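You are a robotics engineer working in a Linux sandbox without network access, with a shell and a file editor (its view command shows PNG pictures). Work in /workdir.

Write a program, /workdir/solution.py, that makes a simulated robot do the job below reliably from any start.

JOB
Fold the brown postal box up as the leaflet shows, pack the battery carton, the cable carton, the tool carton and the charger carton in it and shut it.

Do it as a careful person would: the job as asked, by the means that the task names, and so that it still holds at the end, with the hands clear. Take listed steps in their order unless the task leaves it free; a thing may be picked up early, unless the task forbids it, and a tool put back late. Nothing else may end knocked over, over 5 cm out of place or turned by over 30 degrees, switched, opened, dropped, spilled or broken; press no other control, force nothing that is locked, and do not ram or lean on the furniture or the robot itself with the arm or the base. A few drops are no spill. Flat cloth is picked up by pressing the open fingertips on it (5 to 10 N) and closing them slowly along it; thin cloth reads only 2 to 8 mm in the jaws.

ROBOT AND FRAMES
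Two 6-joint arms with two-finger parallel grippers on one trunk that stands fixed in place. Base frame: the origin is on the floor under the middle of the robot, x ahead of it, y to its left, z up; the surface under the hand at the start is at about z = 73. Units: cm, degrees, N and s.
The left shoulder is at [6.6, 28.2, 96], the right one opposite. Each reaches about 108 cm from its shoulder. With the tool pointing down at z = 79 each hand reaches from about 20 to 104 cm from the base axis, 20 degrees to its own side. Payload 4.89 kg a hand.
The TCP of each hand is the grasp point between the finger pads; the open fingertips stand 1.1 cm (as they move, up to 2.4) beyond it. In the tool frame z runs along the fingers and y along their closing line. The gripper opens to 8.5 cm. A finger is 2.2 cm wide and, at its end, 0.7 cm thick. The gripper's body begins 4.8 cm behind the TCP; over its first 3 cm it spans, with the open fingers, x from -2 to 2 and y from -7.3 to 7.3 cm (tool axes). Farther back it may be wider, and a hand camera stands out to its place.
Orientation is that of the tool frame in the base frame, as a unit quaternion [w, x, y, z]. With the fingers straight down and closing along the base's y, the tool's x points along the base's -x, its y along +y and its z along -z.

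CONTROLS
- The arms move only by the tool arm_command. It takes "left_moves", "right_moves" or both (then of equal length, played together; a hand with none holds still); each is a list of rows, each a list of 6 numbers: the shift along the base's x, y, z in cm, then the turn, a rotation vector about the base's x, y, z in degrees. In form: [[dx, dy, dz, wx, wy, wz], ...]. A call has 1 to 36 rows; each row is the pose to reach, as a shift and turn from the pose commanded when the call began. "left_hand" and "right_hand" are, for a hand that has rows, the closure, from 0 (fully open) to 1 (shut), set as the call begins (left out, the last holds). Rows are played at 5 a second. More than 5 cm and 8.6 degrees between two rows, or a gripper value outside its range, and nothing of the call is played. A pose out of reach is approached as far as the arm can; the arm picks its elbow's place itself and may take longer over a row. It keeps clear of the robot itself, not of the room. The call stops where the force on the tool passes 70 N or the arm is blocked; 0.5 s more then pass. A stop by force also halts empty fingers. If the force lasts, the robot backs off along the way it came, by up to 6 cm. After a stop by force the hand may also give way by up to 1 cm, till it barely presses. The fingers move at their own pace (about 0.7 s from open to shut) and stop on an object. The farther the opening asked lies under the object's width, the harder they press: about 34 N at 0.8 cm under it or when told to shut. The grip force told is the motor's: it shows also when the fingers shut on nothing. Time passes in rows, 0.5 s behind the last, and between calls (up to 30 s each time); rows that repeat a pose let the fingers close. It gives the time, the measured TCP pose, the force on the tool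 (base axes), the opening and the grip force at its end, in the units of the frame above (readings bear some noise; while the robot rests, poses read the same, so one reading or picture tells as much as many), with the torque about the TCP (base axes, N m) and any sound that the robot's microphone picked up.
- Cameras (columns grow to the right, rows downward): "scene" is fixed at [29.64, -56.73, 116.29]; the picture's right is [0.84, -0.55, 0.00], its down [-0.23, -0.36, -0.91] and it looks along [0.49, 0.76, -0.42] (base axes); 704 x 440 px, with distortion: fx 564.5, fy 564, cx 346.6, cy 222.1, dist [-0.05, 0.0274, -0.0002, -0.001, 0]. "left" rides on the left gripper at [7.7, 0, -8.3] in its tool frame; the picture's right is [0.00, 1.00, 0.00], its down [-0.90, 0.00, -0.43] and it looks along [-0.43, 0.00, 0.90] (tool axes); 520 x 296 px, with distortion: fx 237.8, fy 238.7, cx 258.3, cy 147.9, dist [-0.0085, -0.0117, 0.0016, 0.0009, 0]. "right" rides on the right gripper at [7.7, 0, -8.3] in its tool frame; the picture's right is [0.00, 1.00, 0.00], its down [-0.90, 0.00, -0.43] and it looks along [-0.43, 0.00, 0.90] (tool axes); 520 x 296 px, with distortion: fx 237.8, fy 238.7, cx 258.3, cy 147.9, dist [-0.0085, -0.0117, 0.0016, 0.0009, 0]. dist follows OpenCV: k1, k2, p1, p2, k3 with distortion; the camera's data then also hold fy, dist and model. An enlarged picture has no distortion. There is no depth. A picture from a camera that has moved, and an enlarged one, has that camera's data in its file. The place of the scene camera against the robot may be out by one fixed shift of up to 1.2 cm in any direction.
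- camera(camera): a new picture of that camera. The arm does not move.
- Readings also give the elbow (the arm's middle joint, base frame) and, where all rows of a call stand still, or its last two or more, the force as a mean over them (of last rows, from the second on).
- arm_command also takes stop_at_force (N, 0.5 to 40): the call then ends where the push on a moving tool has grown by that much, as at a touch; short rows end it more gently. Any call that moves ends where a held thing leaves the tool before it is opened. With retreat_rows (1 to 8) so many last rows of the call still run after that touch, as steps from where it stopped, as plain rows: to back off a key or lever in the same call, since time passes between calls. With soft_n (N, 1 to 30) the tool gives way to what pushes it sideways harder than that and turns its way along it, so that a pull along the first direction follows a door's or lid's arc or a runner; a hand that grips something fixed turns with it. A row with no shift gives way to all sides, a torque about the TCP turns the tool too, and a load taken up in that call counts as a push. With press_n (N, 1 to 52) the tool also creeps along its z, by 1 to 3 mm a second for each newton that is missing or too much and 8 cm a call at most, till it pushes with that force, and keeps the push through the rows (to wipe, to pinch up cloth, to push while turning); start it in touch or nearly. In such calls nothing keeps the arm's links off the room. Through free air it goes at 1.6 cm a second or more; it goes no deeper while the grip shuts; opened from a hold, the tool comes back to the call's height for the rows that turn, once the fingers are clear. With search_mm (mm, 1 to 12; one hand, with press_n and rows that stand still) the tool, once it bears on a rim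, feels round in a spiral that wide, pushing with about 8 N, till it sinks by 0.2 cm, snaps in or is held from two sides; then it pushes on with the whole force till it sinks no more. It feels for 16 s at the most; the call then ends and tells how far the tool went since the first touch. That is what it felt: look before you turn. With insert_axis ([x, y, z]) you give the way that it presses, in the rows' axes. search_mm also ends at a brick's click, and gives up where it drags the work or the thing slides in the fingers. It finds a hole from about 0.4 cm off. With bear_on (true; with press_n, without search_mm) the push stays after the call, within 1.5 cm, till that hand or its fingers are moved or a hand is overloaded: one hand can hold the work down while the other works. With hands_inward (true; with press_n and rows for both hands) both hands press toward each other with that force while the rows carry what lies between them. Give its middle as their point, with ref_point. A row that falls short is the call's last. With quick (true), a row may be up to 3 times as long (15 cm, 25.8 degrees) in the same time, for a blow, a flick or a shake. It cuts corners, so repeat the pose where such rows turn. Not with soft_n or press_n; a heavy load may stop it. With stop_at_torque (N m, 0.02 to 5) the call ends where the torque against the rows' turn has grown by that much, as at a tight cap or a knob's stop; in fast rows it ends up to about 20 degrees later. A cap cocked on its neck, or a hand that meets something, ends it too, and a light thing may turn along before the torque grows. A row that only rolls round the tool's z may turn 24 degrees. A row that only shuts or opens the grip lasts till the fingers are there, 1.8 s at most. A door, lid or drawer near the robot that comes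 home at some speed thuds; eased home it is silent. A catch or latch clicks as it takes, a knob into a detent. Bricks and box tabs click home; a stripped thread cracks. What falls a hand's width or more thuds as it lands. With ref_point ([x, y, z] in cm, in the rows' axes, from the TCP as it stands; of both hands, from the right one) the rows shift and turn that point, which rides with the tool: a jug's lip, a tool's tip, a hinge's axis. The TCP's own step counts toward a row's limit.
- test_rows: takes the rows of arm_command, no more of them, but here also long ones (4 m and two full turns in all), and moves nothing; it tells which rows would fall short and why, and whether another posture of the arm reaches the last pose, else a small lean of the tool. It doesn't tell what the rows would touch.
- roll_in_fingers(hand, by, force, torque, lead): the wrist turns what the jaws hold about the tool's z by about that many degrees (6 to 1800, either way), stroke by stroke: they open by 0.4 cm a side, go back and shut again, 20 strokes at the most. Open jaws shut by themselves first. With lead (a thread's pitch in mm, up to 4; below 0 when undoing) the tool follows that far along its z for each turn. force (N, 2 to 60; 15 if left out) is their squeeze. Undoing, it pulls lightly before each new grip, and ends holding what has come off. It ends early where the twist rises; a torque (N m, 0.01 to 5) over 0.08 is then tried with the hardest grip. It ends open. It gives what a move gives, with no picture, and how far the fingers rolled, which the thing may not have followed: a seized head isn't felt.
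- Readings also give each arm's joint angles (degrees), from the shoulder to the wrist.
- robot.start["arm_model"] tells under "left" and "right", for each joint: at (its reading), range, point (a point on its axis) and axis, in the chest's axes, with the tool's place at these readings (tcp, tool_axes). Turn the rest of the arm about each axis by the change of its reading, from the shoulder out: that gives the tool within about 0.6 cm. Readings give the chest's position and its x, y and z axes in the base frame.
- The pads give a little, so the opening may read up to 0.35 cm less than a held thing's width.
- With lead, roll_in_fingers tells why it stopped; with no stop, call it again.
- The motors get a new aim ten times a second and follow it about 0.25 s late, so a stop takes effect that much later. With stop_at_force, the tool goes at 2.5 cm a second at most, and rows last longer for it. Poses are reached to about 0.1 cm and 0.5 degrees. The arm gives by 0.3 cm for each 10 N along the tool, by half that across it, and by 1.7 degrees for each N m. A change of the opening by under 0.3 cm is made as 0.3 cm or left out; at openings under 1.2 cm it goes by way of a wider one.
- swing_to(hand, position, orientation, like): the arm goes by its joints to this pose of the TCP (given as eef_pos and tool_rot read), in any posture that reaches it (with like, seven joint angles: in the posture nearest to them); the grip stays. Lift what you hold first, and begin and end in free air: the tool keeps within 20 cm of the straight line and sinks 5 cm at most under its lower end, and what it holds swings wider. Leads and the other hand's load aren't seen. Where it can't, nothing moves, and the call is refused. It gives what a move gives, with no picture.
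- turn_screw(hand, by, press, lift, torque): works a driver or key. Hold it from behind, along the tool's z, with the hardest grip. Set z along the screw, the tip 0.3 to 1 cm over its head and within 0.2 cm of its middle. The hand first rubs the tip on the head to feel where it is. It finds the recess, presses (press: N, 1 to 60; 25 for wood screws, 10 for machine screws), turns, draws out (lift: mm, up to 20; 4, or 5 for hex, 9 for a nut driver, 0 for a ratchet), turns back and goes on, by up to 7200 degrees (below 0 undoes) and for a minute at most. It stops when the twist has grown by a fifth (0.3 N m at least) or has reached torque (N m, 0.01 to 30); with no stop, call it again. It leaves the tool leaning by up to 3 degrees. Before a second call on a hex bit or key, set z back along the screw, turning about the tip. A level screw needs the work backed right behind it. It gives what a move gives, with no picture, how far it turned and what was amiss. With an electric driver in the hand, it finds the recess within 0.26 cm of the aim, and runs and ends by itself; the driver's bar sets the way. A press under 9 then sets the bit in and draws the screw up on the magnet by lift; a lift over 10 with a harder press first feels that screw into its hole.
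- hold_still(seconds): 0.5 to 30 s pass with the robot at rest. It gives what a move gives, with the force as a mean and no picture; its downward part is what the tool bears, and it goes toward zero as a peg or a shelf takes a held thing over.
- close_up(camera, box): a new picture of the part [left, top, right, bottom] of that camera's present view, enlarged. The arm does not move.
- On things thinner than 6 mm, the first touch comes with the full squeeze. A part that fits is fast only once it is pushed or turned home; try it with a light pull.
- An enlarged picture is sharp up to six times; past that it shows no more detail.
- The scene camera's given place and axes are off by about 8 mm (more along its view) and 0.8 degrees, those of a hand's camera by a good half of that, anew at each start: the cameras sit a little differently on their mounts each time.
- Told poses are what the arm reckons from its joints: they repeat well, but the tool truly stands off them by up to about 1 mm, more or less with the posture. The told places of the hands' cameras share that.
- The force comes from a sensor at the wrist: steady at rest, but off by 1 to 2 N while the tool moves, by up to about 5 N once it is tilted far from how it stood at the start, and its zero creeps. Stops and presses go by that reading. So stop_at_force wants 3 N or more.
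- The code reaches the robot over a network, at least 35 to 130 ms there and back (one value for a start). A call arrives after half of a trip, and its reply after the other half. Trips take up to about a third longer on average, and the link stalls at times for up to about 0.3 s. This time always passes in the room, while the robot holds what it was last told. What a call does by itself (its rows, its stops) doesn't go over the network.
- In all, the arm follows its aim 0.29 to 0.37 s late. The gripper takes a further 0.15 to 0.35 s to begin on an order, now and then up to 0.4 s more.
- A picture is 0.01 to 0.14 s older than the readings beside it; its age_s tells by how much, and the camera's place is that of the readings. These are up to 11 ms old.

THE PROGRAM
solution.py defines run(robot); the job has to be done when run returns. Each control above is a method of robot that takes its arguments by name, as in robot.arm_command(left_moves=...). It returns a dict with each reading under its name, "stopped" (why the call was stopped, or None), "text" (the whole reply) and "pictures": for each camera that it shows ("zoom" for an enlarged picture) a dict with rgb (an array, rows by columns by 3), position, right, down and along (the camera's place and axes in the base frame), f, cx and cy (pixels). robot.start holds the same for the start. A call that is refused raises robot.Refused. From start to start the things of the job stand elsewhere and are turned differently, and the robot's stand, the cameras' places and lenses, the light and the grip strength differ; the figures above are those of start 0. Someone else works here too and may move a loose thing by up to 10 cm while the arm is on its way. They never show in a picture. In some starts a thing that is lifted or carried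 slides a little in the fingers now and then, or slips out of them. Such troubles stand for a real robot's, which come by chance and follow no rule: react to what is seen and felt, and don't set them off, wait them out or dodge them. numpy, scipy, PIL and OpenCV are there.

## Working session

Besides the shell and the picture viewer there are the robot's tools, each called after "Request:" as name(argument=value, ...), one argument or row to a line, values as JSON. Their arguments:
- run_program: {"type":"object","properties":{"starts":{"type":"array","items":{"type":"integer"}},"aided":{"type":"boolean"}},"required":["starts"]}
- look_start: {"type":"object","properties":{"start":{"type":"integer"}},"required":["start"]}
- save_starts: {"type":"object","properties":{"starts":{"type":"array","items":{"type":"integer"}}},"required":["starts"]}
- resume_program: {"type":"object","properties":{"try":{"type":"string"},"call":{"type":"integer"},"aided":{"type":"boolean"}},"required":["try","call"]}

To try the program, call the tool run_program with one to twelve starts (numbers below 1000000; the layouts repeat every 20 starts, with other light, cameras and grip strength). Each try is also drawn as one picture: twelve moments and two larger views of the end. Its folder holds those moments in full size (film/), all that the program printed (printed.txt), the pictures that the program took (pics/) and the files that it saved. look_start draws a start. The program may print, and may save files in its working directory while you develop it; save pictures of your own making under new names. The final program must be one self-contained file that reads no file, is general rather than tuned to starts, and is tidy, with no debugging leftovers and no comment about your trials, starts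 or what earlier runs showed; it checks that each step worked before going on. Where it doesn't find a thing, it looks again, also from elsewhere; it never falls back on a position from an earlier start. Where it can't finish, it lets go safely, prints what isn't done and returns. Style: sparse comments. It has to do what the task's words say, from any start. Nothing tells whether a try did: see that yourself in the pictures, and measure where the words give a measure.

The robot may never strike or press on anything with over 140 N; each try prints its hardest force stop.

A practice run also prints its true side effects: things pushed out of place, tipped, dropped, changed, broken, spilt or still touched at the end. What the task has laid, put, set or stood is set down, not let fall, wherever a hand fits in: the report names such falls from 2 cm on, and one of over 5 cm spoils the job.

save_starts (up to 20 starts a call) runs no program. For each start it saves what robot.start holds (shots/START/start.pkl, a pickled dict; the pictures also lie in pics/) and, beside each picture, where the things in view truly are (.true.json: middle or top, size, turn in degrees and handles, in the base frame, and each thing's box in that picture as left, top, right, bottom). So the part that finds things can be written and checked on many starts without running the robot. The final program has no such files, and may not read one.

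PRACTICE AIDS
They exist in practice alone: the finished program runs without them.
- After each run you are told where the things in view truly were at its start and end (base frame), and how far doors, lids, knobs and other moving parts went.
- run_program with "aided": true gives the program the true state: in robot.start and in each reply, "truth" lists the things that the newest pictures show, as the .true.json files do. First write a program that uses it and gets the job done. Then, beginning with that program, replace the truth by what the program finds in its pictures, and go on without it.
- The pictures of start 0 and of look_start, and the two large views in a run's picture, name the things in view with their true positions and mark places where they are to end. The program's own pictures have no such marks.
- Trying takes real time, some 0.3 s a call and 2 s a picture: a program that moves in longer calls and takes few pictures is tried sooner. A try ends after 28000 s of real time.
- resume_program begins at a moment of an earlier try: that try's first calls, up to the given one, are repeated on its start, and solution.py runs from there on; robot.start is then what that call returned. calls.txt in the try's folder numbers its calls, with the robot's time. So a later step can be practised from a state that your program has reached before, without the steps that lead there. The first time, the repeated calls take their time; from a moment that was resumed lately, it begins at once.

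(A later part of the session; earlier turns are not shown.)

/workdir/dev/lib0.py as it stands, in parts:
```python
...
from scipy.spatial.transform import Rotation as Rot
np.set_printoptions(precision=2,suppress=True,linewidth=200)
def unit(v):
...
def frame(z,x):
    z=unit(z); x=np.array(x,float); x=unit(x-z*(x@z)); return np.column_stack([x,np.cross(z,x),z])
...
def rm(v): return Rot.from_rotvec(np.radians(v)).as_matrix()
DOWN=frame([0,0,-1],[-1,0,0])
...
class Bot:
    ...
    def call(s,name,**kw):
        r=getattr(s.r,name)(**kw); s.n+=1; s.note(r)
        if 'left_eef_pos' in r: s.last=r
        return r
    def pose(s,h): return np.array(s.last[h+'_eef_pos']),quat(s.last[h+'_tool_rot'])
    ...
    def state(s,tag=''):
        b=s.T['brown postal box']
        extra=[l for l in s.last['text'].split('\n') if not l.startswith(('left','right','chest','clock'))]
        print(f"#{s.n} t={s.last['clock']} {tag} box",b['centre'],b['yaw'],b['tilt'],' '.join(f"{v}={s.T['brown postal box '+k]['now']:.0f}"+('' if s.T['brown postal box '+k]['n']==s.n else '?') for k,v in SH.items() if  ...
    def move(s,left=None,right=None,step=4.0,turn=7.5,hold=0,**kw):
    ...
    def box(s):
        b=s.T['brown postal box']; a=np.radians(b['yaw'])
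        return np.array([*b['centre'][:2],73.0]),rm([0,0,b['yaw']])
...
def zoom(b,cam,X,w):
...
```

Request:
run_program(
  starts=[3],
  aided=true,
)

```text
start 3: the program ran to its end; ended at 77 s after 35 calls; force stops 0; side effects: kit box lid is still touched; picture: runs/004_start3/film.png
truly, at the start (base frame, cm): brown postal box middle [59.8, 5.0, 73.1], turned 0.0 degrees; battery carton middle [48.4, 45.8, 73.8], turned -141.0 degrees; brown postal box inside top [59.8, 5.2, 73.3], turned 0.0 degrees; cable carton middle [74.9, 42.8, 74.0], turned -164.0 degrees; tool carton middle [46.8, -16.3, 73.9], turned 49.0 degrees; charger carton middle [57.5, -29.3, 74.2], turned 148.0 degrees; brown postal box lid flap middle [59.6, 35.4, 73.1], turned to 0.0 degrees (shut 90.0, open 0.0); brown postal box lid middle [59.6, 25.7, 73.1], turned to 0.0 degrees (shut 90.0, open 0.0); brown postal box left lid wing middle [49.6, 26.0, 73.1], turned to 0.0 degrees (shut 90.0, open 0.0); brown postal box right lid wing middle [69.7, 26.1, 73.1], turned to 0.0 degrees (shut 90.0, open 0.0); brown postal box inner wall middle [59.9, -11.2, 73.1], turned to 0.0 degrees (shut 90.0, open 0.0); brown postal box wall top middle [59.9, -8.4, 73.1], turned to -0.0 degrees (shut 90.0, open 0.0); brown postal box front wall middle [59.9, -5.6, 73.1], turned to -0.0 degrees (shut 90.0, open 0.0); brown postal box left front ear middle [48.8, -5.8, 73.1], turned to -0.0 degrees (shut 90.0, open 0.0); brown postal box back wall middle [59.7, 15.6, 73.1], turned to -0.0 degrees (shut 90.0, open 0.0); brown postal box right front ear middle [71.0, -5.7, 73.1], turned to -0.0 degrees (shut 90.0, open 0.0)
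truly, at the end (base frame, cm): brown postal box middle [61.0, 5.1, 73.8], turned 3.0 degrees; battery carton middle [48.4, 45.8, 73.8], turned -141.0 degrees; brown postal box inside top [61.0, 5.3, 73.9], turned 3.0 degrees; cable carton middle [74.9, 42.8, 74.0], turned -164.0 degrees; tool carton middle [46.8, -16.3, 73.9], turned 49.0 degrees; charger carton middle [57.5, -29.3, 74.2], turned 148.0 degrees; brown postal box lid middle [59.9, 25.8, 73.1], turned to 2.8 degrees (shut 90.0, open 0.0); brown postal box left side middle [49.9, 4.5, 73.8], turned to 1.0 degrees (shut 90.0, open 0.0); brown postal box back wall middle [60.4, 15.7, 73.3], turned to 0.1 degrees (shut 90.0, open 0.0); brown postal box right lid wing middle [69.9, 26.7, 73.1], turned to 0.1 degrees (shut 90.0, open 0.0); brown postal box left lid wing middle [49.8, 25.6, 73.1], turned to 0.1 degrees (shut 90.0, open 0.0); brown postal box lid flap middle [59.4, 35.5, 73.1], turned to 0.1 degrees (shut 90.0, open 0.0); brown postal box left front ear middle [50.5, -6.2, 74.4], turned to -0.0 degrees (shut 90.0, open 0.0); brown postal box left back ear middle [49.3, 15.1, 73.4], turned to 1.2 degrees (shut 90.0, open 0.0); brown postal box right back ear middle [71.5, 16.3, 73.4], turned to 1.2 degrees (shut 90.0, open 0.0); brown postal box front wall middle [61.6, -5.5, 74.3], turned to -0.3 degrees (shut 90.0, open 0.0)
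truly, parts that move: brown postal box lid flap turns from 90 (shut) to 0 (open) degrees: 0 at the start, 0 to 0.1 on the way, 0.1 at the end; brown postal box lid turns from 90 (shut) to 0 (open) degrees: 0 at the start, 0 to 5.4 on the way, 2.8 at the end; brown postal box left lid wing turns from 90 (shut) to 0 (open) degrees: 0 at the start, 0 to 0.1 on the way, 0.1 at the end; brown postal box right lid wing turns from 90 (shut) to 0 (open) degrees: 0 at the start, 0 to 0.1 on the way, 0.1 at the end; brown postal box inner wall turns from 90 (shut) to 0 (open) degrees: 0 at the start, 0 to 0 on the way, 0 at the end; brown postal box wall top turns from 90 (shut) to 0 (open) degrees: -0 at the start, -0 to -0 on the way, -0 at the end; brown postal box front wall turns from 90 (shut) to 0 (open) degrees: -0 at the start, -0.3 to -0 on the way, -0.3 at the end; brown postal box left front ear turns from 90 (shut) to 0 (open) degrees: -0 at the start, -0 to -0 on the way, -0 at the end
 131.4]
left joints allow a turn about the tool's z of: [170.0, -170.0]
chest position: [-0.02, -0.02, 96.0]
chest axes: [[1.0, 0.0, 0.0003], [0.0, 1.0, 0.0001], [-0.0003, -0.0001, 1.0]]
2.7 [43.77  3.02 75.7 ] [0.4 0.4 0.2]
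2.6 [43.75  3.01 75.63] [0.2 0.  0.1]
2.5 [43.76  2.99 75.57] [ 0.6  0.2 -0.2]
2.4 [43.78  2.96 75.4 ] [0.  0.2 0.2]
2.3 [43.78  2.96 75.4 ] [0.8 0.4 2.5]
2.2 [43.78  2.96 75.4 ] [0.5 0.  5.2]
#14 t=25.0 -14.9 box [59.8, 5.0, 73.1] 0.0 0  FL [-3.7  0.9 16.1] FR [-0.4  0.3 -0.1]
[44.84  3.   75.51]
#15 t=26.4 -14.7 box [59.8, 5.0, 73.1] 0.0 0  FL [-3.7  0.7 15.9] FR [-0.5  0.1 -0.1]
[45.1   2.96 75.53]
#16 t=27.8 -14.6 box [59.8, 5.0, 73.2] 0.0 0  FL [-3.7  0.9 16. ] FR [-2.2 -0.1  0.5]
[45.2   2.97 75.46]
#17 t=29.2 -14.5 box [59.9, 5.0, 73.2] 1.0 0  FL [-2.6  0.6 15.7] FR [-2.4 -0.3 -0.2]
[45.27  2.98 75.47]
#18 t=30.9 5 box [59.9, 5.0, 73.4] 1.0 1 Ls=1 Lid=1 FL [-2.3  0.7 15.8] FR [-2.1 -0.9 -1.1]
#19 t=32.7 10 box [59.9, 5.0, 73.7] 1.0 2 Ls=1 Lid=2 FL [ 0.2  0.1 15. ] FR [-1.3 -0.6 -1.3]
#20 t=34.5 15 box [60.0, 5.0, 74.0] 1.0 4 Ls=2 Lid=3 FL [ 0.5  0.2 15. ] FR [-3.5  0.5 -1.6]
#21 t=36.2 20 box [60.1, 5.0, 74.2] 1.0 5 Ls=2 LBe=1 RBe=1 B=1 Lid=4 FL [ 0.5  0.4 14.8] FR [-4.7 -2.1 -1.1]
#22 t=37.8 30 box [60.3, 5.1, 74.3] 1.0 5 Ls=2 LBe=1 RBe=1 B=1 Lid=4 FL [ 2.8  1.1 14.4] FR [-6.2 -2.1 -1. ]
#23 t=39.8 40 box [60.7, 5.2, 74.6] 2.0 7 Ls=3 LBe=2 RBe=2 B=2 Lid=5 FL [ 4.8  1.8 14. ] FR [-6.  -2.8 -1.4]
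#24 t=41.8 50 box [61.0, 5.2, 73.9] 3.0 3 Ls=1 LBe=1 RBe=1 Lid=3 FL [ 4.9  2.  14.2] FR [-0.8  0.2 -0.4]
#25 t=43.7 60 box [61.0, 5.2, 73.9] 3.0 3 Ls=1 LBe=1 RBe=1 Lid=3 FL [ 5.   2.1 14. ] FR [-0.5 -0.2 -0.5]
#27 t=46.2 -9.9 box [61.0, 5.2, 73.9] 3.0 3 Ls=1 LBe=1 RBe=1 Lid=3 FL [ 4.7  2.1 14.1] FR [-0.5  0.1  0.2]
#28 t=49.4 -14 box [61.0, 5.2, 73.9] 3.0 3 Ls=1 LBe=1 RBe=1 Lid=3 FL [ 4.6  1.9 14.2] FR [ 0.4 -0.1 -0.4]
#29 t=53.0 -8.9 box [61.0, 5.2, 73.8] 3.0 3 Ls=1 LBe=1 RBe=1 Lid=3 FL [ 4.5  1.9 14. ] FR [-0.7  0.1 -0.3]
#30 t=56.5 -14 box [61.0, 5.1, 73.8] 3.0 3 Ls=1 LBe=1 RBe=1 Lid=3 FL [ 4.4  2.1 14.2] FR [0.4 0.  0.1]
#31 t=60.7 -7 box [61.0, 5.1, 73.8] 3.0 3 Ls=1 LBe=1 RBe=1 Lid=3 FL [ 4.3  1.9 14.1] FR [-0.1  0.5  0. ]
#32 t=64.9 -14 box [61.0, 5.1, 73.8] 3.0 3 Ls=1 LBe=1 RBe=1 Lid=3 FL [ 4.1  1.9 14.3] FR [ 0.7  0.3 -0.3]
#33 t=66.4 -14 box [61.0, 5.1, 73.8] 3.0 3 Ls=1 LBe=1 RBe=1 Lid=3 FL [ 4.1  1.9 14.2] FR [ 0.4  0.1 -0.4]
#35 t=77.1  box [61.0, 5.1, 73.8] 3.0 3 Ls=1 LBe=1 RBe=1 Lid=3 FL [ 3.7  1.8 14.2] FR [ 0.2 -0.3 -0.4]
```

```bash
cd /workdir; grep -v -E "^(chest|left_elbow|right_elbow|left_joint|right_joint|left_tool|right_tool|left_mom|right_mom)" $(ls -d runs/* | tail -1)/printed.txt
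```

```text
#0 t=0.0  box [59.8, 5.0, 73.1] 0.0 0  FL [0. 0. 0.] FR [0. 0. 0.]
clock: 9.3
left_eef_pos: [59.75, 25.0, 81.0]
left_ft_force: [1.0, -0.3, 0.4]
left_grip_width: 0.0
left_finger_force: 17.6
right_eef_pos: [43.77, 2.98, 75.42]
right_ft_force: [-0.3, 0.1, 0.9]
right_grip_width: 0.0
right_finger_force: 20.4
right joints allow a turn about the tool's z of: [130.0, -210.0]
stopped in row 30 (right hand): the force on the tool changed by as much as was asked; the commanded pose now lies on the row's line, as far along as the tool got
[43.84  3.04 75.98] [43.8  3.  76. ]
clock: 14.0
left_eef_pos: [59.78, 24.99, 75.64]
left_ft_force: [-3.2, 0.6, 13.8]
left_mean force: [-2.61, 0.6, 11.32]
left_still pressing with: 15
left_grip_width: 0.0
left_finger_force: 14.6
right_eef_pos: [43.82, 3.03, 75.99]
right_ft_force: [-0.2, 0.2, -0.7]
right_mean force: [0.01, 0.24, -0.59]
right_grip_width: 0.0
right_finger_force: 20.5
left joints allow a turn about the tool's z of: [170.0, -170.0]
2.7 [43.77  3.02 75.7 ] [0.4 0.4 0.2]
2.6 [43.75  3.01 75.63] [0.2 0.  0.1]
2.5 [43.76  2.99 75.57] [ 0.6  0.2 -0.2]
2.4 [43.78  2.96 75.4 ] [0.  0.2 0.2]
2.3 [43.78  2.96 75.4 ] [0.8 0.4 2.5]
2.2 [43.78  2.96 75.4 ] [0.5 0.  5.2]
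#14 t=25.0 -14.9 box [59.8, 5.0, 73.1] 0.0 0  FL [-3.7  0.9 16.1] FR [-0.4  0.3 -0.1]
[44.84  3.   75.51]
#15 t=26.4 -14.7 box [59.8, 5.0, 73.1] 0.0 0  FL [-3.7  0.7 15.9] FR [-0.5  0.1 -0.1]
[45.1   2.96 75.53]
#16 t=27.8 -14.6 box [59.8, 5.0, 73.2] 0.0 0  FL [-3.7  0.9 16. ] FR [-2.2 -0.1  0.5]
[45.2   2.97 75.46]
#17 t=29.2 -14.5 box [59.9, 5.0, 73.2] 1.0 0  FL [-2.6  0.6 15.7] FR [-2.4 -0.3 -0.2]
[45.27  2.98 75.47]
#18 t=30.9 5 box [59.9, 5.0, 73.4] 1.0 1 Ls=1 Lid=1 FL [-2.3  0.7 15.8] FR [-2.1 -0.9 -1.1]
#19 t=32.7 10 box [59.9, 5.0, 73.7] 1.0 2 Ls=1 Lid=2 FL [ 0.2  0.1 15. ] FR [-1.3 -0.6 -1.3]
#20 t=34.5 15 box [60.0, 5.0, 74.0] 1.0 4 Ls=2 Lid=3 FL [ 0.5  0.2 15. ] FR [-3.5  0.5 -1.6]
#21 t=36.2 20 box [60.1, 5.0, 74.2] 1.0 5 Ls=2 LBe=1 RBe=1 B=1 Lid=4 FL [ 0.5  0.4 14.8] FR [-4.7 -2.1 -1.1]
#22 t=37.8 30 box [60.3, 5.1, 74.3] 1.0 5 Ls=2 LBe=1 RBe=1 B=1 Lid=4 FL [ 2.8  1.1 14.4] FR [-6.2 -2.1 -1. ]
#23 t=39.8 40 box [60.7, 5.2, 74.6] 2.0 7 Ls=3 LBe=2 RBe=2 B=2 Lid=5 FL [ 4.8  1.8 14. ] FR [-6.  -2.8 -1.4]
#24 t=41.8 50 box [61.0, 5.2, 73.9] 3.0 3 Ls=1 LBe=1 RBe=1 Lid=3 FL [ 4.9  2.  14.2] FR [-0.8  0.2 -0.4]
#25 t=43.7 60 box [61.0, 5.2, 73.9] 3.0 3 Ls=1 LBe=1 RBe=1 Lid=3 FL [ 5.   2.1 14. ] FR [-0.5 -0.2 -0.5]
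#27 t=46.2 -9.9 box [61.0, 5.2, 73.9] 3.0 3 Ls=1 LBe=1 RBe=1 Lid=3 FL [ 4.7  2.1 14.1] FR [-0.5  0.1  0.2]
#28 t=49.4 -14 box [61.0, 5.2, 73.9] 3.0 3 Ls=1 LBe=1 RBe=1 Lid=3 FL [ 4.6  1.9 14.2] FR [ 0.4 -0.1 -0.4]
#29 t=53.0 -8.9 box [61.0, 5.2, 73.8] 3.0 3 Ls=1 LBe=1 RBe=1 Lid=3 FL [ 4.5  1.9 14. ] FR [-0.7  0.1 -0.3]
#30 t=56.5 -14 box [61.0, 5.1, 73.8] 3.0 3 Ls=1 LBe=1 RBe=1 Lid=3 FL [ 4.4  2.1 14.2] FR [0.4 0.  0.1]
#31 t=60.7 -7 box [61.0, 5.1, 73.8] 3.0 3 Ls=1 LBe=1 RBe=1 Lid=3 FL [ 4.3  1.9 14.1] FR [-0.1  0.5  0. ]
#32 t=64.9 -14 box [61.0, 5.1, 73.8] 3.0 3 Ls=1 LBe=1 RBe=1 Lid=3 FL [ 4.1  1.9 14.3] FR [ 0.7  0.3 -0.3]
#33 t=66.4 -14 box [61.0, 5.1, 73.8] 3.0 3 Ls=1 LBe=1 RBe=1 Lid=3 FL [ 4.1  1.9 14.2] FR [ 0.4  0.1 -0.4]
#35 t=77.1  box [61.0, 5.1, 73.8] 3.0 3 Ls=1 LBe=1 RBe=1 Lid=3 FL [ 3.7  1.8 14.2] FR [ 0.2 -0.3 -0.4]
```

```bash
cd /workdir && sed -i 's/^np.set_printoptions/LOG=open("log.txt","w",buffering=1)\nimport builtins\ndef print(*a): builtins.print(*a,file=LOG)\nnp.set_printoptions/' dev/lib0.py && cat >> dev/lib0.py <<'EOF'
TIPC=np.array([[x,y,2.4] for x in (-1.1,1.1) for y in (-.75,.75)])
def place(R,cons):
    """TCP such that, for each (n,d,mode): fingertip's min (mode -1), max (+1) or middle (0) of n.x equals d"""
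    A=[];bb=[]
    for n,d,m in cons:
        s=TIPC@R.T@np.array(n,float); A.append(n); bb.append(d-(s.min() if m<0 else s.max() if m>0 else s.mean()))
    return np.linalg.solve(np.array(A,float),np.array(bb))
EOF
cat > dev/e2.py <<'EOF'
def run(robot):
    b=Bot(robot); o,B=b.box()
    def P(R,u,v,z,mu=0,mv=0):
        return o+B@place(R,[((1,0,0),u,mu),((0,1,0),v,mv),((0,0,1),z,-1)]),B@R
    RL=rm([-30,0,0])@DOWN; RR=rm([15,0,0])@DOWN
    b.move(left=P(RL,-4,6,5),right=P(RR,-14,-4,5,1),left_hand=1,right_hand=1)
    b.move(left=P(RL,-4,6,.6),right=P(RR,-14,-4,.05,1),step=2)
    b.move(left=b.cmd['left'],hold=6,press_n=20,bear_on=True,insert_axis=[0,0,-1]); b.state()
    b.move(right=P(RR,-13.4,-4,.05,1),step=.2); b.state()
    L=4.72
    for a in (5,10,20,30,45,60):
        t=np.radians(a)
        b.move(right=P(RR,-8.65-L*np.cos(t),-4,.05+L*np.sin(t)*(1 if a<30 else .85),1),step=.3); b.state(a)
    zoom(b,'scene',o+B@[-8,0,3],120)
    for u,z in ((-8.8,3.6),(-14,3.6),(-8.8,3.6),(-7.5,3.6),(-12,3.6),(-8.8,3.6),(-6,3.4),(-11,3.6)):
        b.move(right=P(RR,u,-4,z,1),step=1); b.state(u)
    b.call('hold_still',seconds=5); b.state()
    zoom(b,'scene',o+B@[-8,0,3],120)
    b.move(left=([50,10,97],DOWN),right=([50,-12,97],DOWN))
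    RC=frame([0,.902,-.43],[0,-.43,-.902])
    b.move(right=([50,-12,101],frame([0,0,-1],[0,-1,0])))
    b.move(right=([50,-6,101],RC))
    out=[]
    for R in (DOWN,rm([0,0,-90])@DOWN):
      for g in (1,0):
        a=b.move(left=([50,10,97],R),left_hand=g,hold=5)
        out.append((a,zoom(b,'right',[50,10,102],330)))
    pickle.dump(out,open('out.pkl','wb'))
EOF
cat dev/lib0.py dev/e2.py > solution.py
```

```text
(no output)
```

Request:
run_program(
  starts=[3],
  aided=true,
)

```text
start 3: the program ran to its end; ended at 55 s after 32 calls; force stops 0; side effects: none; picture: runs/005_start3/film.png
truly, at the start (base frame, cm): brown postal box middle [59.8, 5.0, 73.1], turned 0.0 degrees; battery carton middle [48.4, 45.8, 73.8], turned -141.0 degrees; brown postal box inside top [59.8, 5.2, 73.3], turned 0.0 degrees; cable carton middle [74.9, 42.8, 74.0], turned -164.0 degrees; tool carton middle [46.8, -16.3, 73.9], turned 49.0 degrees; charger carton middle [57.5, -29.3, 74.2], turned 148.0 degrees; brown postal box lid flap middle [59.6, 35.4, 73.1], turned to 0.0 degrees (shut 90.0, open 0.0); brown postal box lid middle [59.6, 25.7, 73.1], turned to 0.0 degrees (shut 90.0, open 0.0); brown postal box left lid wing middle [49.6, 26.0, 73.1], turned to 0.0 degrees (shut 90.0, open 0.0); brown postal box right lid wing middle [69.7, 26.1, 73.1], turned to 0.0 degrees (shut 90.0, open 0.0); brown postal box inner wall middle [59.9, -11.2, 73.1], turned to 0.0 degrees (shut 90.0, open 0.0); brown postal box wall top middle [59.9, -8.4, 73.1], turned to -0.0 degrees (shut 90.0, open 0.0); brown postal box front wall middle [59.9, -5.6, 73.1], turned to -0.0 degrees (shut 90.0, open 0.0); brown postal box left front ear middle [48.8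, -5.8, 73.1], turned to -0.0 degrees (shut 90.0, open 0.0); brown postal box back wall middle [59.7, 15.6, 73.1], turned to -0.0 degrees (shut 90.0, open 0.0); brown postal box right front ear middle [71.0, -5.7, 73.1], turned to -0.0 degrees (shut 90.0, open 0.0)
truly, at the end (base frame, cm): brown postal box middle [59.8, 5.0, 73.1], turned 1.0 degrees; battery carton middle [48.4, 45.8, 73.8], turned -141.0 degrees; brown postal box inside top [59.8, 5.2, 73.3], turned 1.0 degrees; cable carton middle [74.9, 42.8, 74.0], turned -164.0 degrees; tool carton middle [46.8, -16.3, 73.9], turned 49.0 degrees; charger carton middle [57.5, -29.3, 74.2], turned 148.0 degrees; brown postal box left side middle [48.7, 4.9, 73.2], turned to 1.2 degrees (shut 90.0, open 0.0); brown postal box left back ear middle [48.6, 15.5, 73.2], turned to 0.1 degrees (shut 90.0, open 0.0); brown postal box back wall middle [59.7, 15.7, 73.2], turned to 0.0 degrees (shut 90.0, open 0.0); brown postal box left front ear middle [48.8, -5.8, 73.2], turned to -0.0 degrees (shut 90.0, open 0.0); brown postal box left lid wing middle [49.5, 26.0, 73.2], turned to 0.0 degrees (shut 90.0, open 0.0); brown postal box front wall middle [59.9, -5.6, 73.2], turned to 0.0 degrees (shut 90.0, open 0.0); brown postal box lid middle [59.6, 25.8, 73.2], turned to -0.0 degrees (shut 90.0, open 0.0); brown postal box wall top middle [59.9, -8.4, 73.2], turned to -0.0 degrees (shut 90.0, open 0.0); brown postal box inner wall middle [59.9, -11.1, 73.2], turned to -0.0 degrees (shut 90.0, open 0.0); brown postal box right side middle [70.9, 5.1, 73.2], turned to 0.0 degrees (shut 90.0, open 0.0)
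truly, parts that move: brown postal box lid flap turns from 90 (shut) to 0 (open) degrees: 0 at the start, 0 to 0 on the way, 0 at the end; brown postal box lid turns from 90 (shut) to 0 (open) degrees: 0 at the start, -0.1 to 0 on the way, -0 at the end; brown postal box left lid wing turns from 90 (shut) to 0 (open) degrees: 0 at the start, 0 to 0 on the way, 0 at the end; brown postal box right lid wing turns from 90 (shut) to 0 (open) degrees: 0 at the start, 0 to 0 on the way, 0 at the end; brown postal box inner wall turns from 90 (shut) to 0 (open) degrees: 0 at the start, 0 to 0 on the way, -0 at the end; brown postal box wall top turns from 90 (shut) to 0 (open) degrees: -0 at the start, -0 to -0 on the way, -0 at the end; brown postal box front wall turns from 90 (shut) to 0 (open) degrees: -0 at the start, -0 to -0 on the way, 0 at the end; brown postal box left front ear turns from 90 (shut) to 0 (open) degrees: -0 at the start, -0 to -0 on the way, -0 at the end
```

```bash
cd /workdir; cat $(ls -d runs/* | tail -1)/log.txt
```

```text
#3 t=5.9  box [59.8, 5.0, 73.1] 0.0 0  FL [-5.2 -0.9 19.6] FR [-1.1  0.4  1.2]
#4 t=7.5  box [59.8, 5.0, 73.1] 0.0 0  FL [-5.  -1.1 19.5] FR [-3.   0.   0.5]
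#5 t=8.7 5 box [59.8, 5.0, 73.1] 0.0 0 Ls=4 FL [-4.7 -1.2 19.3] FR [-4.1  0.  -0.6]
#6 t=9.8 10 box [59.9, 5.0, 73.1] 1.0 0 Ls=1 FL [-4.5 -1.2 19.2] FR [-0.9 -0.2  0.2]
#7 t=11.2 20 box [59.9, 5.0, 73.1] 1.0 0 Ls=1 FL [-4.7 -1.2 19.5] FR [-1.5  0.   0.3]
#8 t=12.4 30 box [59.9, 5.0, 73.1] 1.0 0 Ls=1 FL [-4.4 -1.1 19.3] FR [-1.3  0.3  0.5]
#9 t=13.9 45 box [59.9, 5.0, 73.1] 1.0 0 Ls=1 FL [-4.4 -1.2 19.1] FR [-1.2  0.2  0.5]
#10 t=15.5 60 box [59.9, 5.0, 73.1] 1.0 0 Ls=1 FL [-4.1 -1.4 19.5] FR [-1.1 -0.1  0.4]
#12 t=17.0 -8.8 box [59.9, 5.0, 73.1] 1.0 0 Ls=1 FL [-4.2 -1.3 19.4] FR [-1.4  0.   0.7]
#13 t=19.0 -14 box [59.9, 5.0, 73.1] 1.0 0 Ls=1 FL [-4.  -1.2 19.1] FR [-0.8 -0.3  0.7]
#14 t=20.9 -8.8 box [59.9, 5.0, 73.1] 1.0 0 Ls=1 FL [-3.9 -1.4 18.6] FR [-1.5  0.3  0.6]
#15 t=22.1 -7.5 box [59.9, 5.0, 73.1] 1.0 0 Ls=1 FL [-4.  -1.1 19.4] FR [-1.1  0.   0.3]
#16 t=23.9 -12 box [59.9, 5.0, 73.1] 1.0 0 Ls=1 FL [-4.2 -1.3 18.9] FR [-0.8  0.1  0.6]
#17 t=25.5 -8.8 box [59.9, 5.0, 73.1] 1.0 0 Ls=1 FL [-3.9 -1.5 19. ] FR [-1.6  0.   0. ]
#18 t=27.0 -6 box [59.9, 5.0, 73.1] 1.0 0 Ls=1 FL [-3.8 -1.4 18.9] FR [-1.1  0.1  0.6]
#19 t=29.0 -11 box [59.9, 5.0, 73.1] 1.0 0 Ls=1 FL [-3.7 -1.3 19.3] FR [-0.4 -0.4  0.4]
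#20 t=34.5  box [59.9, 5.0, 73.1] 1.0 0 Ls=1 FL [-3.8 -1.3 19.3] FR [-0.2  0.   0.6]
```

```bash
cd /workdir && cat > tmp/g.py <<'EOF'
import pickle,cv2,numpy as np
o=pickle.load(open('runs/005_start3/out.pkl','rb'))
ims=[]
S=20
for a,r in o:
    p=r['pictures']['zoom']; t=np.array(a['left_eef_pos'])
    x,z=np.meshgrid(np.arange(-11,8,1/S),np.arange(16,-4,-1/S))
    X=np.stack([t[0]+x,t[1]+0*x,t[2]+z],-1)
    d=X-p['position']; w=d@p['along']
    im=cv2.remap(p['rgb'],(p['cx']+p['f']*(d@p['right'])/w).astype('f4'),(p['cy']+p['f']*(d@p['down'])/w).astype('f4'),cv2.INTER_CUBIC)
    im=(255*(im/255.)**.55).astype('u1')
    for k in range(-10,8,2):
        cv2.putText(im,str(k),(int((k+11)*S)-6,398),0,.35,(255,0,0))
        for j in range(-2,16,2): cv2.circle(im,(int((k+11)*S),int((16-j)*S)),1,(255,0,0))
    for j in range(-2,16,2): cv2.putText(im,str(j),(0,int((16-j)*S)+4),0,.35,(255,0,0))
    ims.append(im)
cv2.imwrite('tmp/a.png',np.hstack(ims)[:,:,::-1])
EOF
python3 tmp/g.py
```

```text
(no output)
```

View /workdir/tmp/a.png

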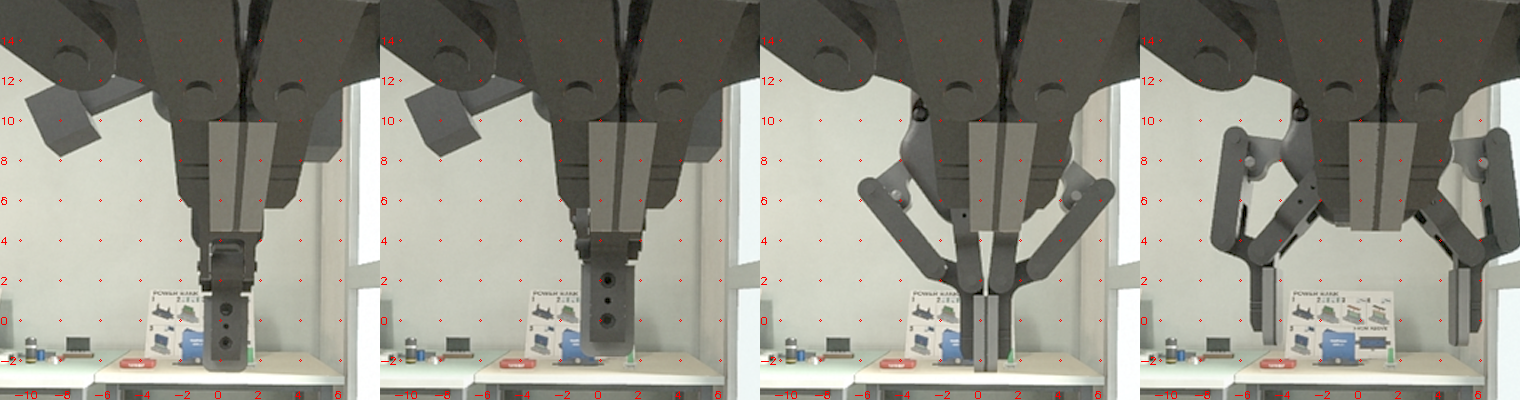

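```bash
cd /workdir
cat > dev/e3.py <<'EOF'
def run(robot):
    b=Bot(robot); o,B=b.box()
    def P(R,u,v,z,mu=0,mv=0):
        return o+B@place(R,[((1,0,0),u,mu),((0,1,0),v,mv),((0,0,1),z,-1)]),B@R
    RL=rm([-30,0,0])@frame([0,0,-1],[0,-1,0]); RR=rm([20,0,0])@DOWN
    b.move(left=P(RL,0,6,5),right=P(RR,-14,-3,5,1),left_hand=0,right_hand=1)
    b.move(left=P(RL,0,6,-.6),right=P(RR,-13.8,-3,.05,1),step=2)
    b.move(left=b.cmd['left'],hold=6,press_n=25,bear_on=True,insert_axis=[0,0,-1]); b.state()
    ax=[float(x) for x in B[:,0]]
    loc=lambda: B.T@(b.pose('right')[0]-P(RR,0,0,0,1)[0])
    b.move(right=b.cmd['right'],hold=3,press_n=5,insert_axis=ax); b.state(loc())
    for dz in (.6,.8,1.0):
        p,R=b.cmd['right']
        b.move(right=(p+[0,0,dz],R),step=.15,press_n=5,insert_axis=ax); b.state(loc())
        if loc()[0]>-12: break
    for u,z in ((-11,3.2),(-8.8,3.6),(-14,3.6),(-8.8,3.6),(-7.5,3.6),(-12,3.6),(-8.8,3.6),(-6,3.4),(-11,3.6)):
        b.move(right=P(RR,u,-3,z,1),step=1,hold=2); b.state(u)
    b.call('hold_still',seconds=8); b.state()
EOF
cat dev/lib0.py dev/e3.py > solution.py
```

```text
(no output)
```

Request:
run_program(
  starts=[3,9],
  aided=true,
)

```text
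start 3: the program ran to its end; ended at 41 s after 17 calls; force stops 0; side effects: kit box is still touched; picture: runs/006_start3/film.png
truly, at the start (base frame, cm): brown postal box middle [59.8, 5.0, 73.1], turned 0.0 degrees; battery carton middle [48.4, 45.8, 73.8], turned -141.0 degrees; brown postal box inside top [59.8, 5.2, 73.3], turned 0.0 degrees; cable carton middle [74.9, 42.8, 74.0], turned -164.0 degrees; tool carton middle [46.8, -16.3, 73.9], turned 49.0 degrees; charger carton middle [57.5, -29.3, 74.2], turned 148.0 degrees; brown postal box lid flap middle [59.6, 35.4, 73.1], turned to 0.0 degrees (shut 90.0, open 0.0); brown postal box lid middle [59.6, 25.7, 73.1], turned to 0.0 degrees (shut 90.0, open 0.0); brown postal box left lid wing middle [49.6, 26.0, 73.1], turned to 0.0 degrees (shut 90.0, open 0.0); brown postal box right lid wing middle [69.7, 26.1, 73.1], turned to 0.0 degrees (shut 90.0, open 0.0); brown postal box inner wall middle [59.9, -11.2, 73.1], turned to 0.0 degrees (shut 90.0, open 0.0); brown postal box wall top middle [59.9, -8.4, 73.1], turned to -0.0 degrees (shut 90.0, open 0.0); brown postal box front wall middle [59.9, -5.6, 73.1], turned to -0.0 degrees (shut 90.0, open 0.0); brown postal box left front ear middle [48.8, -5.8, 73.1], turned to -0.0 degrees (shut 90.0, open 0.0); brown postal box back wall middle [59.7, 15.6, 73.1], turned to -0.0 degrees (shut 90.0, open 0.0); brown postal box right front ear middle [71.0, -5.7, 73.1], turned to -0.0 degrees (shut 90.0, open 0.0)
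truly, at the end (base frame, cm): brown postal box middle [59.9, 5.0, 73.1], turned 0.0 degrees; battery carton middle [48.4, 45.8, 73.8], turned -141.0 degrees; brown postal box inside top [59.9, 5.2, 73.3], turned 0.0 degrees; cable carton middle [74.9, 42.8, 74.0], turned -164.0 degrees; tool carton middle [46.8, -16.3, 73.9], turned 49.0 degrees; charger carton middle [57.5, -29.3, 74.2], turned 148.0 degrees; brown postal box back wall middle [59.8, 15.6, 73.1], turned to 0.1 degrees (shut 90.0, open 0.0); brown postal box left side middle [48.7, 4.9, 73.2], turned to 0.1 degrees (shut 90.0, open 0.0); brown postal box left front ear middle [48.8, -5.8, 73.2], turned to -0.0 degrees (shut 90.0, open 0.0); brown postal box right back ear middle [70.9, 15.7, 73.2], turned to 0.1 degrees (shut 90.0, open 0.0); brown postal box left back ear middle [48.7, 15.5, 73.2], turned to 0.1 degrees (shut 90.0, open 0.0); brown postal box right side middle [71.0, 5.1, 73.2], turned to 0.1 degrees (shut 90.0, open 0.0); brown postal box lid middle [59.7, 25.7, 73.2], turned to -0.1 degrees (shut 90.0, open 0.0); brown postal box front wall middle [59.9, -5.6, 73.2], turned to -0.0 degrees (shut 90.0, open 0.0); brown postal box wall top middle [59.9, -8.4, 73.2], turned to -0.0 degrees (shut 90.0, open 0.0); brown postal box right lid wing middle [69.8, 26.1, 73.2], turned to -0.0 degrees (shut 90.0, open 0.0)
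truly, parts that move: brown postal box lid flap turns from 90 (shut) to 0 (open) degrees: 0 at the start, 0 to 0 on the way, 0 at the end; brown postal box lid turns from 90 (shut) to 0 (open) degrees: 0 at the start, -0.1 to 0 on the way, -0.1 at the end; brown postal box left lid wing turns from 90 (shut) to 0 (open) degrees: 0 at the start, 0 to 0 on the way, 0 at the end; brown postal box right lid wing turns from 90 (shut) to 0 (open) degrees: 0 at the start, 0 to 0 on the way, -0 at the end; brown postal box inner wall turns from 90 (shut) to 0 (open) degrees: 0 at the start, 0 to 0 on the way, -0 at the end; brown postal box wall top turns from 90 (shut) to 0 (open) degrees: -0 at the start, -0 to -0 on the way, -0 at the end; brown postal box front wall turns from 90 (shut) to 0 (open) degrees: -0 at the start, -0 to -0 on the way, -0 at the end; brown postal box left front ear turns from 90 (shut) to 0 (open) degrees: -0 at the start, -0 to -0 on the way, -0 at the end

start 9: the program ran to its end; ended at 39 s after 17 calls; force stops 0; side effects: kit box is still touched; picture: runs/006_start9/film.png
truly, at the start (base frame, cm): brown postal box middle [64.7, -5.9, 73.1], turned 0.0 degrees; battery carton middle [73.5, 31.1, 73.8], turned 64.0 degrees; brown postal box inside top [64.7, -5.8, 73.3], turned 0.0 degrees; cable carton middle [57.8, 33.8, 74.0], turned 54.0 degrees; tool carton middle [51.9, -28.4, 73.9], turned 44.0 degrees; charger carton middle [78.2, -32.9, 74.2], turned 72.0 degrees; brown postal box left lid wing middle [54.7, 15.2, 73.1], turned to 0.0 degrees (shut 90.0, open 0.0); brown postal box lid middle [64.8, 14.8, 73.1], turned to 0.0 degrees (shut 90.0, open 0.0); brown postal box left back ear middle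 [53.6, 4.7, 73.1], turned to 0.0 degrees (shut 90.0, open 0.0); brown postal box lid flap middle [64.8, 24.4, 73.1], turned to 0.0 degrees (shut 90.0, open 0.0); brown postal box back wall middle [64.7, 4.7, 73.1], turned to -0.0 degrees (shut 90.0, open 0.0); brown postal box right lid wing middle [74.9, 15.0, 73.1], turned to 0.0 degrees (shut 90.0, open 0.0); red pressure pad middle [71.5, -54.5, 74.3], turned -90.0 degrees; brown postal box left side middle [53.5, -5.9, 73.1], turned to 0.0 degrees (shut 90.0, open 0.0); brown postal box inner wall middle [64.6, -22.1, 73.1], turned to 0.0 degrees (shut 90.0, open 0.0); new screen middle [62.5, -54.5, 74.0], turned -90.0 degrees
truly, at the end (base frame, cm): brown postal box middle [64.7, -5.9, 73.1], turned 0.0 degrees; battery carton middle [73.5, 31.1, 73.8], turned 64.0 degrees; brown postal box inside top [64.7, -5.8, 73.3], turned 0.0 degrees; cable carton middle [57.8, 33.8, 74.0], turned 54.0 degrees; tool carton middle [51.9, -28.4, 73.9], turned 44.0 degrees; charger carton middle [78.2, -32.9, 74.2], turned 72.0 degrees; brown postal box back wall middle [64.8, 4.7, 73.1], turned to 0.1 degrees (shut 90.0, open 0.0); brown postal box left side middle [53.6, -5.9, 73.2], turned to 0.1 degrees (shut 90.0, open 0.0); brown postal box left front ear middle [53.5, -16.6, 73.2], turned to -0.0 degrees (shut 90.0, open 0.0); brown postal box right back ear middle [75.9, 4.6, 73.2], turned to 0.1 degrees (shut 90.0, open 0.0); brown postal box left back ear middle [53.7, 4.7, 73.2], turned to 0.1 degrees (shut 90.0, open 0.0); brown postal box right side middle [75.8, -6.0, 73.2], turned to 0.1 degrees (shut 90.0, open 0.0); brown postal box lid middle [64.8, 14.8, 73.2], turned to -0.1 degrees (shut 90.0,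 open 0.0); brown postal box front wall middle [64.6, -16.6, 73.2], turned to -0.0 degrees (shut 90.0, open 0.0); brown postal box wall top middle [64.6, -19.3, 73.2], turned to -0.0 degrees (shut 90.0, open 0.0); brown postal box right lid wing middle [74.9, 15.1, 73.2], turned to -0.0 degrees (shut 90.0, open 0.0)
truly, parts that move: brown postal box left lid wing turns from 90 (shut) to 0 (open) degrees: 0 at the start, 0 to 0 on the way, 0 at the end; brown postal box lid turns from 90 (shut) to 0 (open) degrees: 0 at the start, -0.1 to 0 on the way, -0.1 at the end; brown postal box left back ear turns from 90 (shut) to 0 (open) degrees: 0 at the start, 0 to 0.1 on the way, 0.1 at the end; brown postal box lid flap turns from 90 (shut) to 0 (open) degrees: 0 at the start, 0 to 0 on the way, 0 at the end; brown postal box back wall turns from 90 (shut) to 0 (open) degrees: -0 at the start, -0 to 0.1 on the way, 0.1 at the end; brown postal box right lid wing turns from 90 (shut) to 0 (open) degrees: 0 at the start, 0 to 0 on the way, -0 at the end; brown postal box left side turns from 90 (shut) to 0 (open) degrees: 0 at the start, 0 to 0.1 on the way, 0.1 at the end; brown postal box inner wall turns from 90 (shut) to 0 (open) degrees: 0 at the start, 0 to 0 on the way, -0 at the end
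```

```bash
cd /workdir; for d in $(ls -d runs/* | tail -2); do cat $d/log.txt; done
```

```text
#3 t=6.9  box [59.8, 5.0, 73.1] 0.0 0  FL [-6.  -0.7 24.4] FR [-1.6 -0.1  1.6]
#4 t=8.5 [-13.64  -3.     0.09] box [59.8, 5.0, 73.1] 0.0 0  FL [-5.9 -0.6 24.3] FR [-1.3  0.   1.2]
#5 t=10.1 [-13.43  -3.06   0.62] box [59.8, 5.0, 73.1] 0.0 0  FL [-5.6 -0.7 24.4] FR [-1.3  0.1  0.7]
#6 t=12.0 [-13.15  -3.04   1.46] box [59.8, 5.0, 73.1] 0.0 0  FL [-5.7 -0.6 24.3] FR [-1.5 -0.1  0.9]
#7 t=14.2 [-12.76  -3.01   2.46] box [59.8, 5.0, 73.1] 0.0 0  FL [-5.3 -0.7 24.1] FR [-1.4  0.1  0.7]
#8 t=15.8 -11 box [59.8, 5.0, 73.1] 0.0 0  FL [-5.2 -0.8 24.2] FR [-1.9 -0.5  1. ]
#9 t=17.5 -8.8 box [59.8, 5.0, 73.1] 0.0 0  FL [-5.1 -0.9 24.3] FR [-1.9 -0.1  0.8]
#10 t=19.9 -14 box [59.8, 5.0, 73.1] 0.0 0  FL [-4.9 -0.8 24.4] FR [-0.9  0.   0.8]
#11 t=22.3 -8.8 box [59.8, 5.0, 73.1] 0.0 0  FL [-4.8 -0.7 23.8] FR [-1.8 -0.3  0.8]
#12 t=23.9 -7.5 box [59.8, 5.0, 73.1] 0.0 0  FL [-4.6 -0.9 23.9] FR [-1.5  0.2  0.5]
#13 t=26.0 -12 box [59.8, 5.0, 73.1] 0.0 0  FL [-4.3 -0.7 24. ] FR [-1.1  0.   0.9]
#14 t=28.0 -8.8 box [59.8, 5.0, 73.1] 0.0 0  FL [-4.3 -0.9 24.1] FR [-1.5  0.   1.2]
#15 t=29.8 -6 box [59.8, 5.0, 73.1] 0.0 0  FL [-4.1 -0.8 24. ] FR [-1.8 -0.4  0.8]
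#16 t=32.2 -11 box [59.8, 5.0, 73.1] 0.0 0  FL [-4.  -0.8 23.9] FR [-1.2  0.4  0.6]
#17 t=40.7  box [59.9, 5.0, 73.1] 0.0 0  FL [-3.6 -1.  23.9] FR [-0.9  0.1  0.5]
#3 t=6.6  box [64.7, -5.9, 73.1] 0.0 0  FL [-4.4 -1.  24.8] FR [-2.  -0.7 -1. ]
#4 t=8.1 [-13.68  -3.     0.07] box [64.7, -5.9, 73.1] 0.0 0  FL [-4.1 -0.8 24.7] FR [-1.9 -1.1 -0.7]
#5 t=9.6 [-13.49  -3.04   0.66] box [64.7, -5.9, 73.1] 0.0 0  FL [-4.3 -1.  24.8] FR [-1.5 -0.6 -0.8]
#6 t=11.4 [-13.16  -3.03   1.48] box [64.7, -5.9, 73.1] 0.0 0  FL [-4.5 -1.  24.7] FR [-1.7 -0.9 -1.3]
#7 t=13.5 [-12.82  -3.04   2.43] box [64.7, -5.9, 73.1] 0.0 0  FL [-4.3 -1.1 24.7] FR [-2.  -0.8 -1.5]
#8 t=14.9 -11 box [64.7, -5.9, 73.1] 0.0 0  FL [-4.  -0.9 25. ] FR [-1.9 -0.4 -1. ]
#9 t=16.6 -8.8 box [64.7, -5.9, 73.1] 0.0 0  FL [-4.  -1.  24.6] FR [-2.2 -0.3 -0.6]
#10 t=18.9 -14 box [64.7, -5.9, 73.1] 0.0 0  FL [-4.  -1.  24.7] FR [-1.6 -0.6 -0.9]
#11 t=21.1 -8.8 box [64.7, -5.9, 73.1] 0.0 0  FL [-3.7 -1.  24.4] FR [-2.  -0.6 -0.7]
#12 t=22.6 -7.5 box [64.7, -5.9, 73.1] 0.0 0  FL [-3.5 -1.  24.8] FR [-1.8  0.  -1. ]
#13 t=24.7 -12 box [64.7, -5.9, 73.1] 0.0 0  FL [-3.5 -1.1 24.5] FR [-0.8 -0.1 -1.1]
#14 t=26.5 -8.8 box [64.7, -5.9, 73.1] 0.0 0  FL [-3.6 -1.1 24.9] FR [-2.  -0.4 -0.9]
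#15 t=28.2 -6 box [64.7, -5.9, 73.1] 0.0 0  FL [-3.5 -1.  24.8] FR [-2.3 -0.6 -0.8]
#16 t=30.4 -11 box [64.7, -5.9, 73.1] 0.0 0  FL [-3.6 -0.9 24.7] FR [-1.8 -0.3 -0.4]
#17 t=39.0  box [64.7, -5.9, 73.1] 0.0 0  FL [-2.9 -1.  24.4] FR [-1.4 -0.2 -0.4]
```

```bash
cd /workdir && cat > dev/e3.py <<'EOF'
def run(robot):
    b=Bot(robot); o,B=b.box()
    def P(R,u,v,z,mu=0,mv=0):
        return o+B@place(R,[((1,0,0),u,mu),((0,1,0),v,mv),((0,0,1),z,-1)]),B@R
    RL=rm([-30,0,0])@frame([0,0,-1],[0,-1,0]); RR=rm([20 if o[1]>0 else 0,0,0])@DOWN
    b.move(left=P(RL,0,6,5),right=P(RR,-14,-3,5,1),left_hand=0,right_hand=1)
    b.move(left=P(RL,0,6,-.6),right=P(RR,-13.8,-3,.03,1),step=2)
    b.move(left=b.cmd['left'],hold=6,press_n=30,bear_on=True,insert_axis=[0,0,-1]); b.state()
    loc=lambda: B.T@(b.pose('right')[0]-P(RR,0,0,0,1)[0])
    b.move(right=P(RR,-13,-3,.03,1),step=.08,stop_at_force=4); b.state(loc())
    e=loc()[0]; L=4.85-.17
    b.move(right=P(RR,e+.17,-3,.03,1)); b.state(loc())
    for a0,a1 in ((0,8),(8,20),(20,35),(35,50)):
        b.move(right=[P(RR,e+4.85-L*np.cos(t),-3,.03+L*np.sin(t),1) for t in np.radians(np.linspace(a0,a1,5)[1:])]); b.state((a1,loc()))
    b.move(right=[P(RR,-14,-3,3,1),P(RR,-14,-3,.3,1)],hold=2); b.state()
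    RR=rm([0,-20,0])@RR
    b.move(right=P(RR,-14,-3,.1,1))
    for u,z in ((-12,.1),(-10,1.5),(-8.8,3.0),(-14,3.0),(-10,1.5),(-8.8,3.),(-7.5,3.),(-12,3.),(-8.8,3.),(-5.5,2.8),(-11,3.)):
        b.move(right=P(RR,u,-3,z,1),step=1,hold=2); b.state(u)
    b.call('hold_still',seconds=8); b.state()
EOF
cat dev/lib0.py dev/e3.py > solution.py
```

```text
(no output)
```

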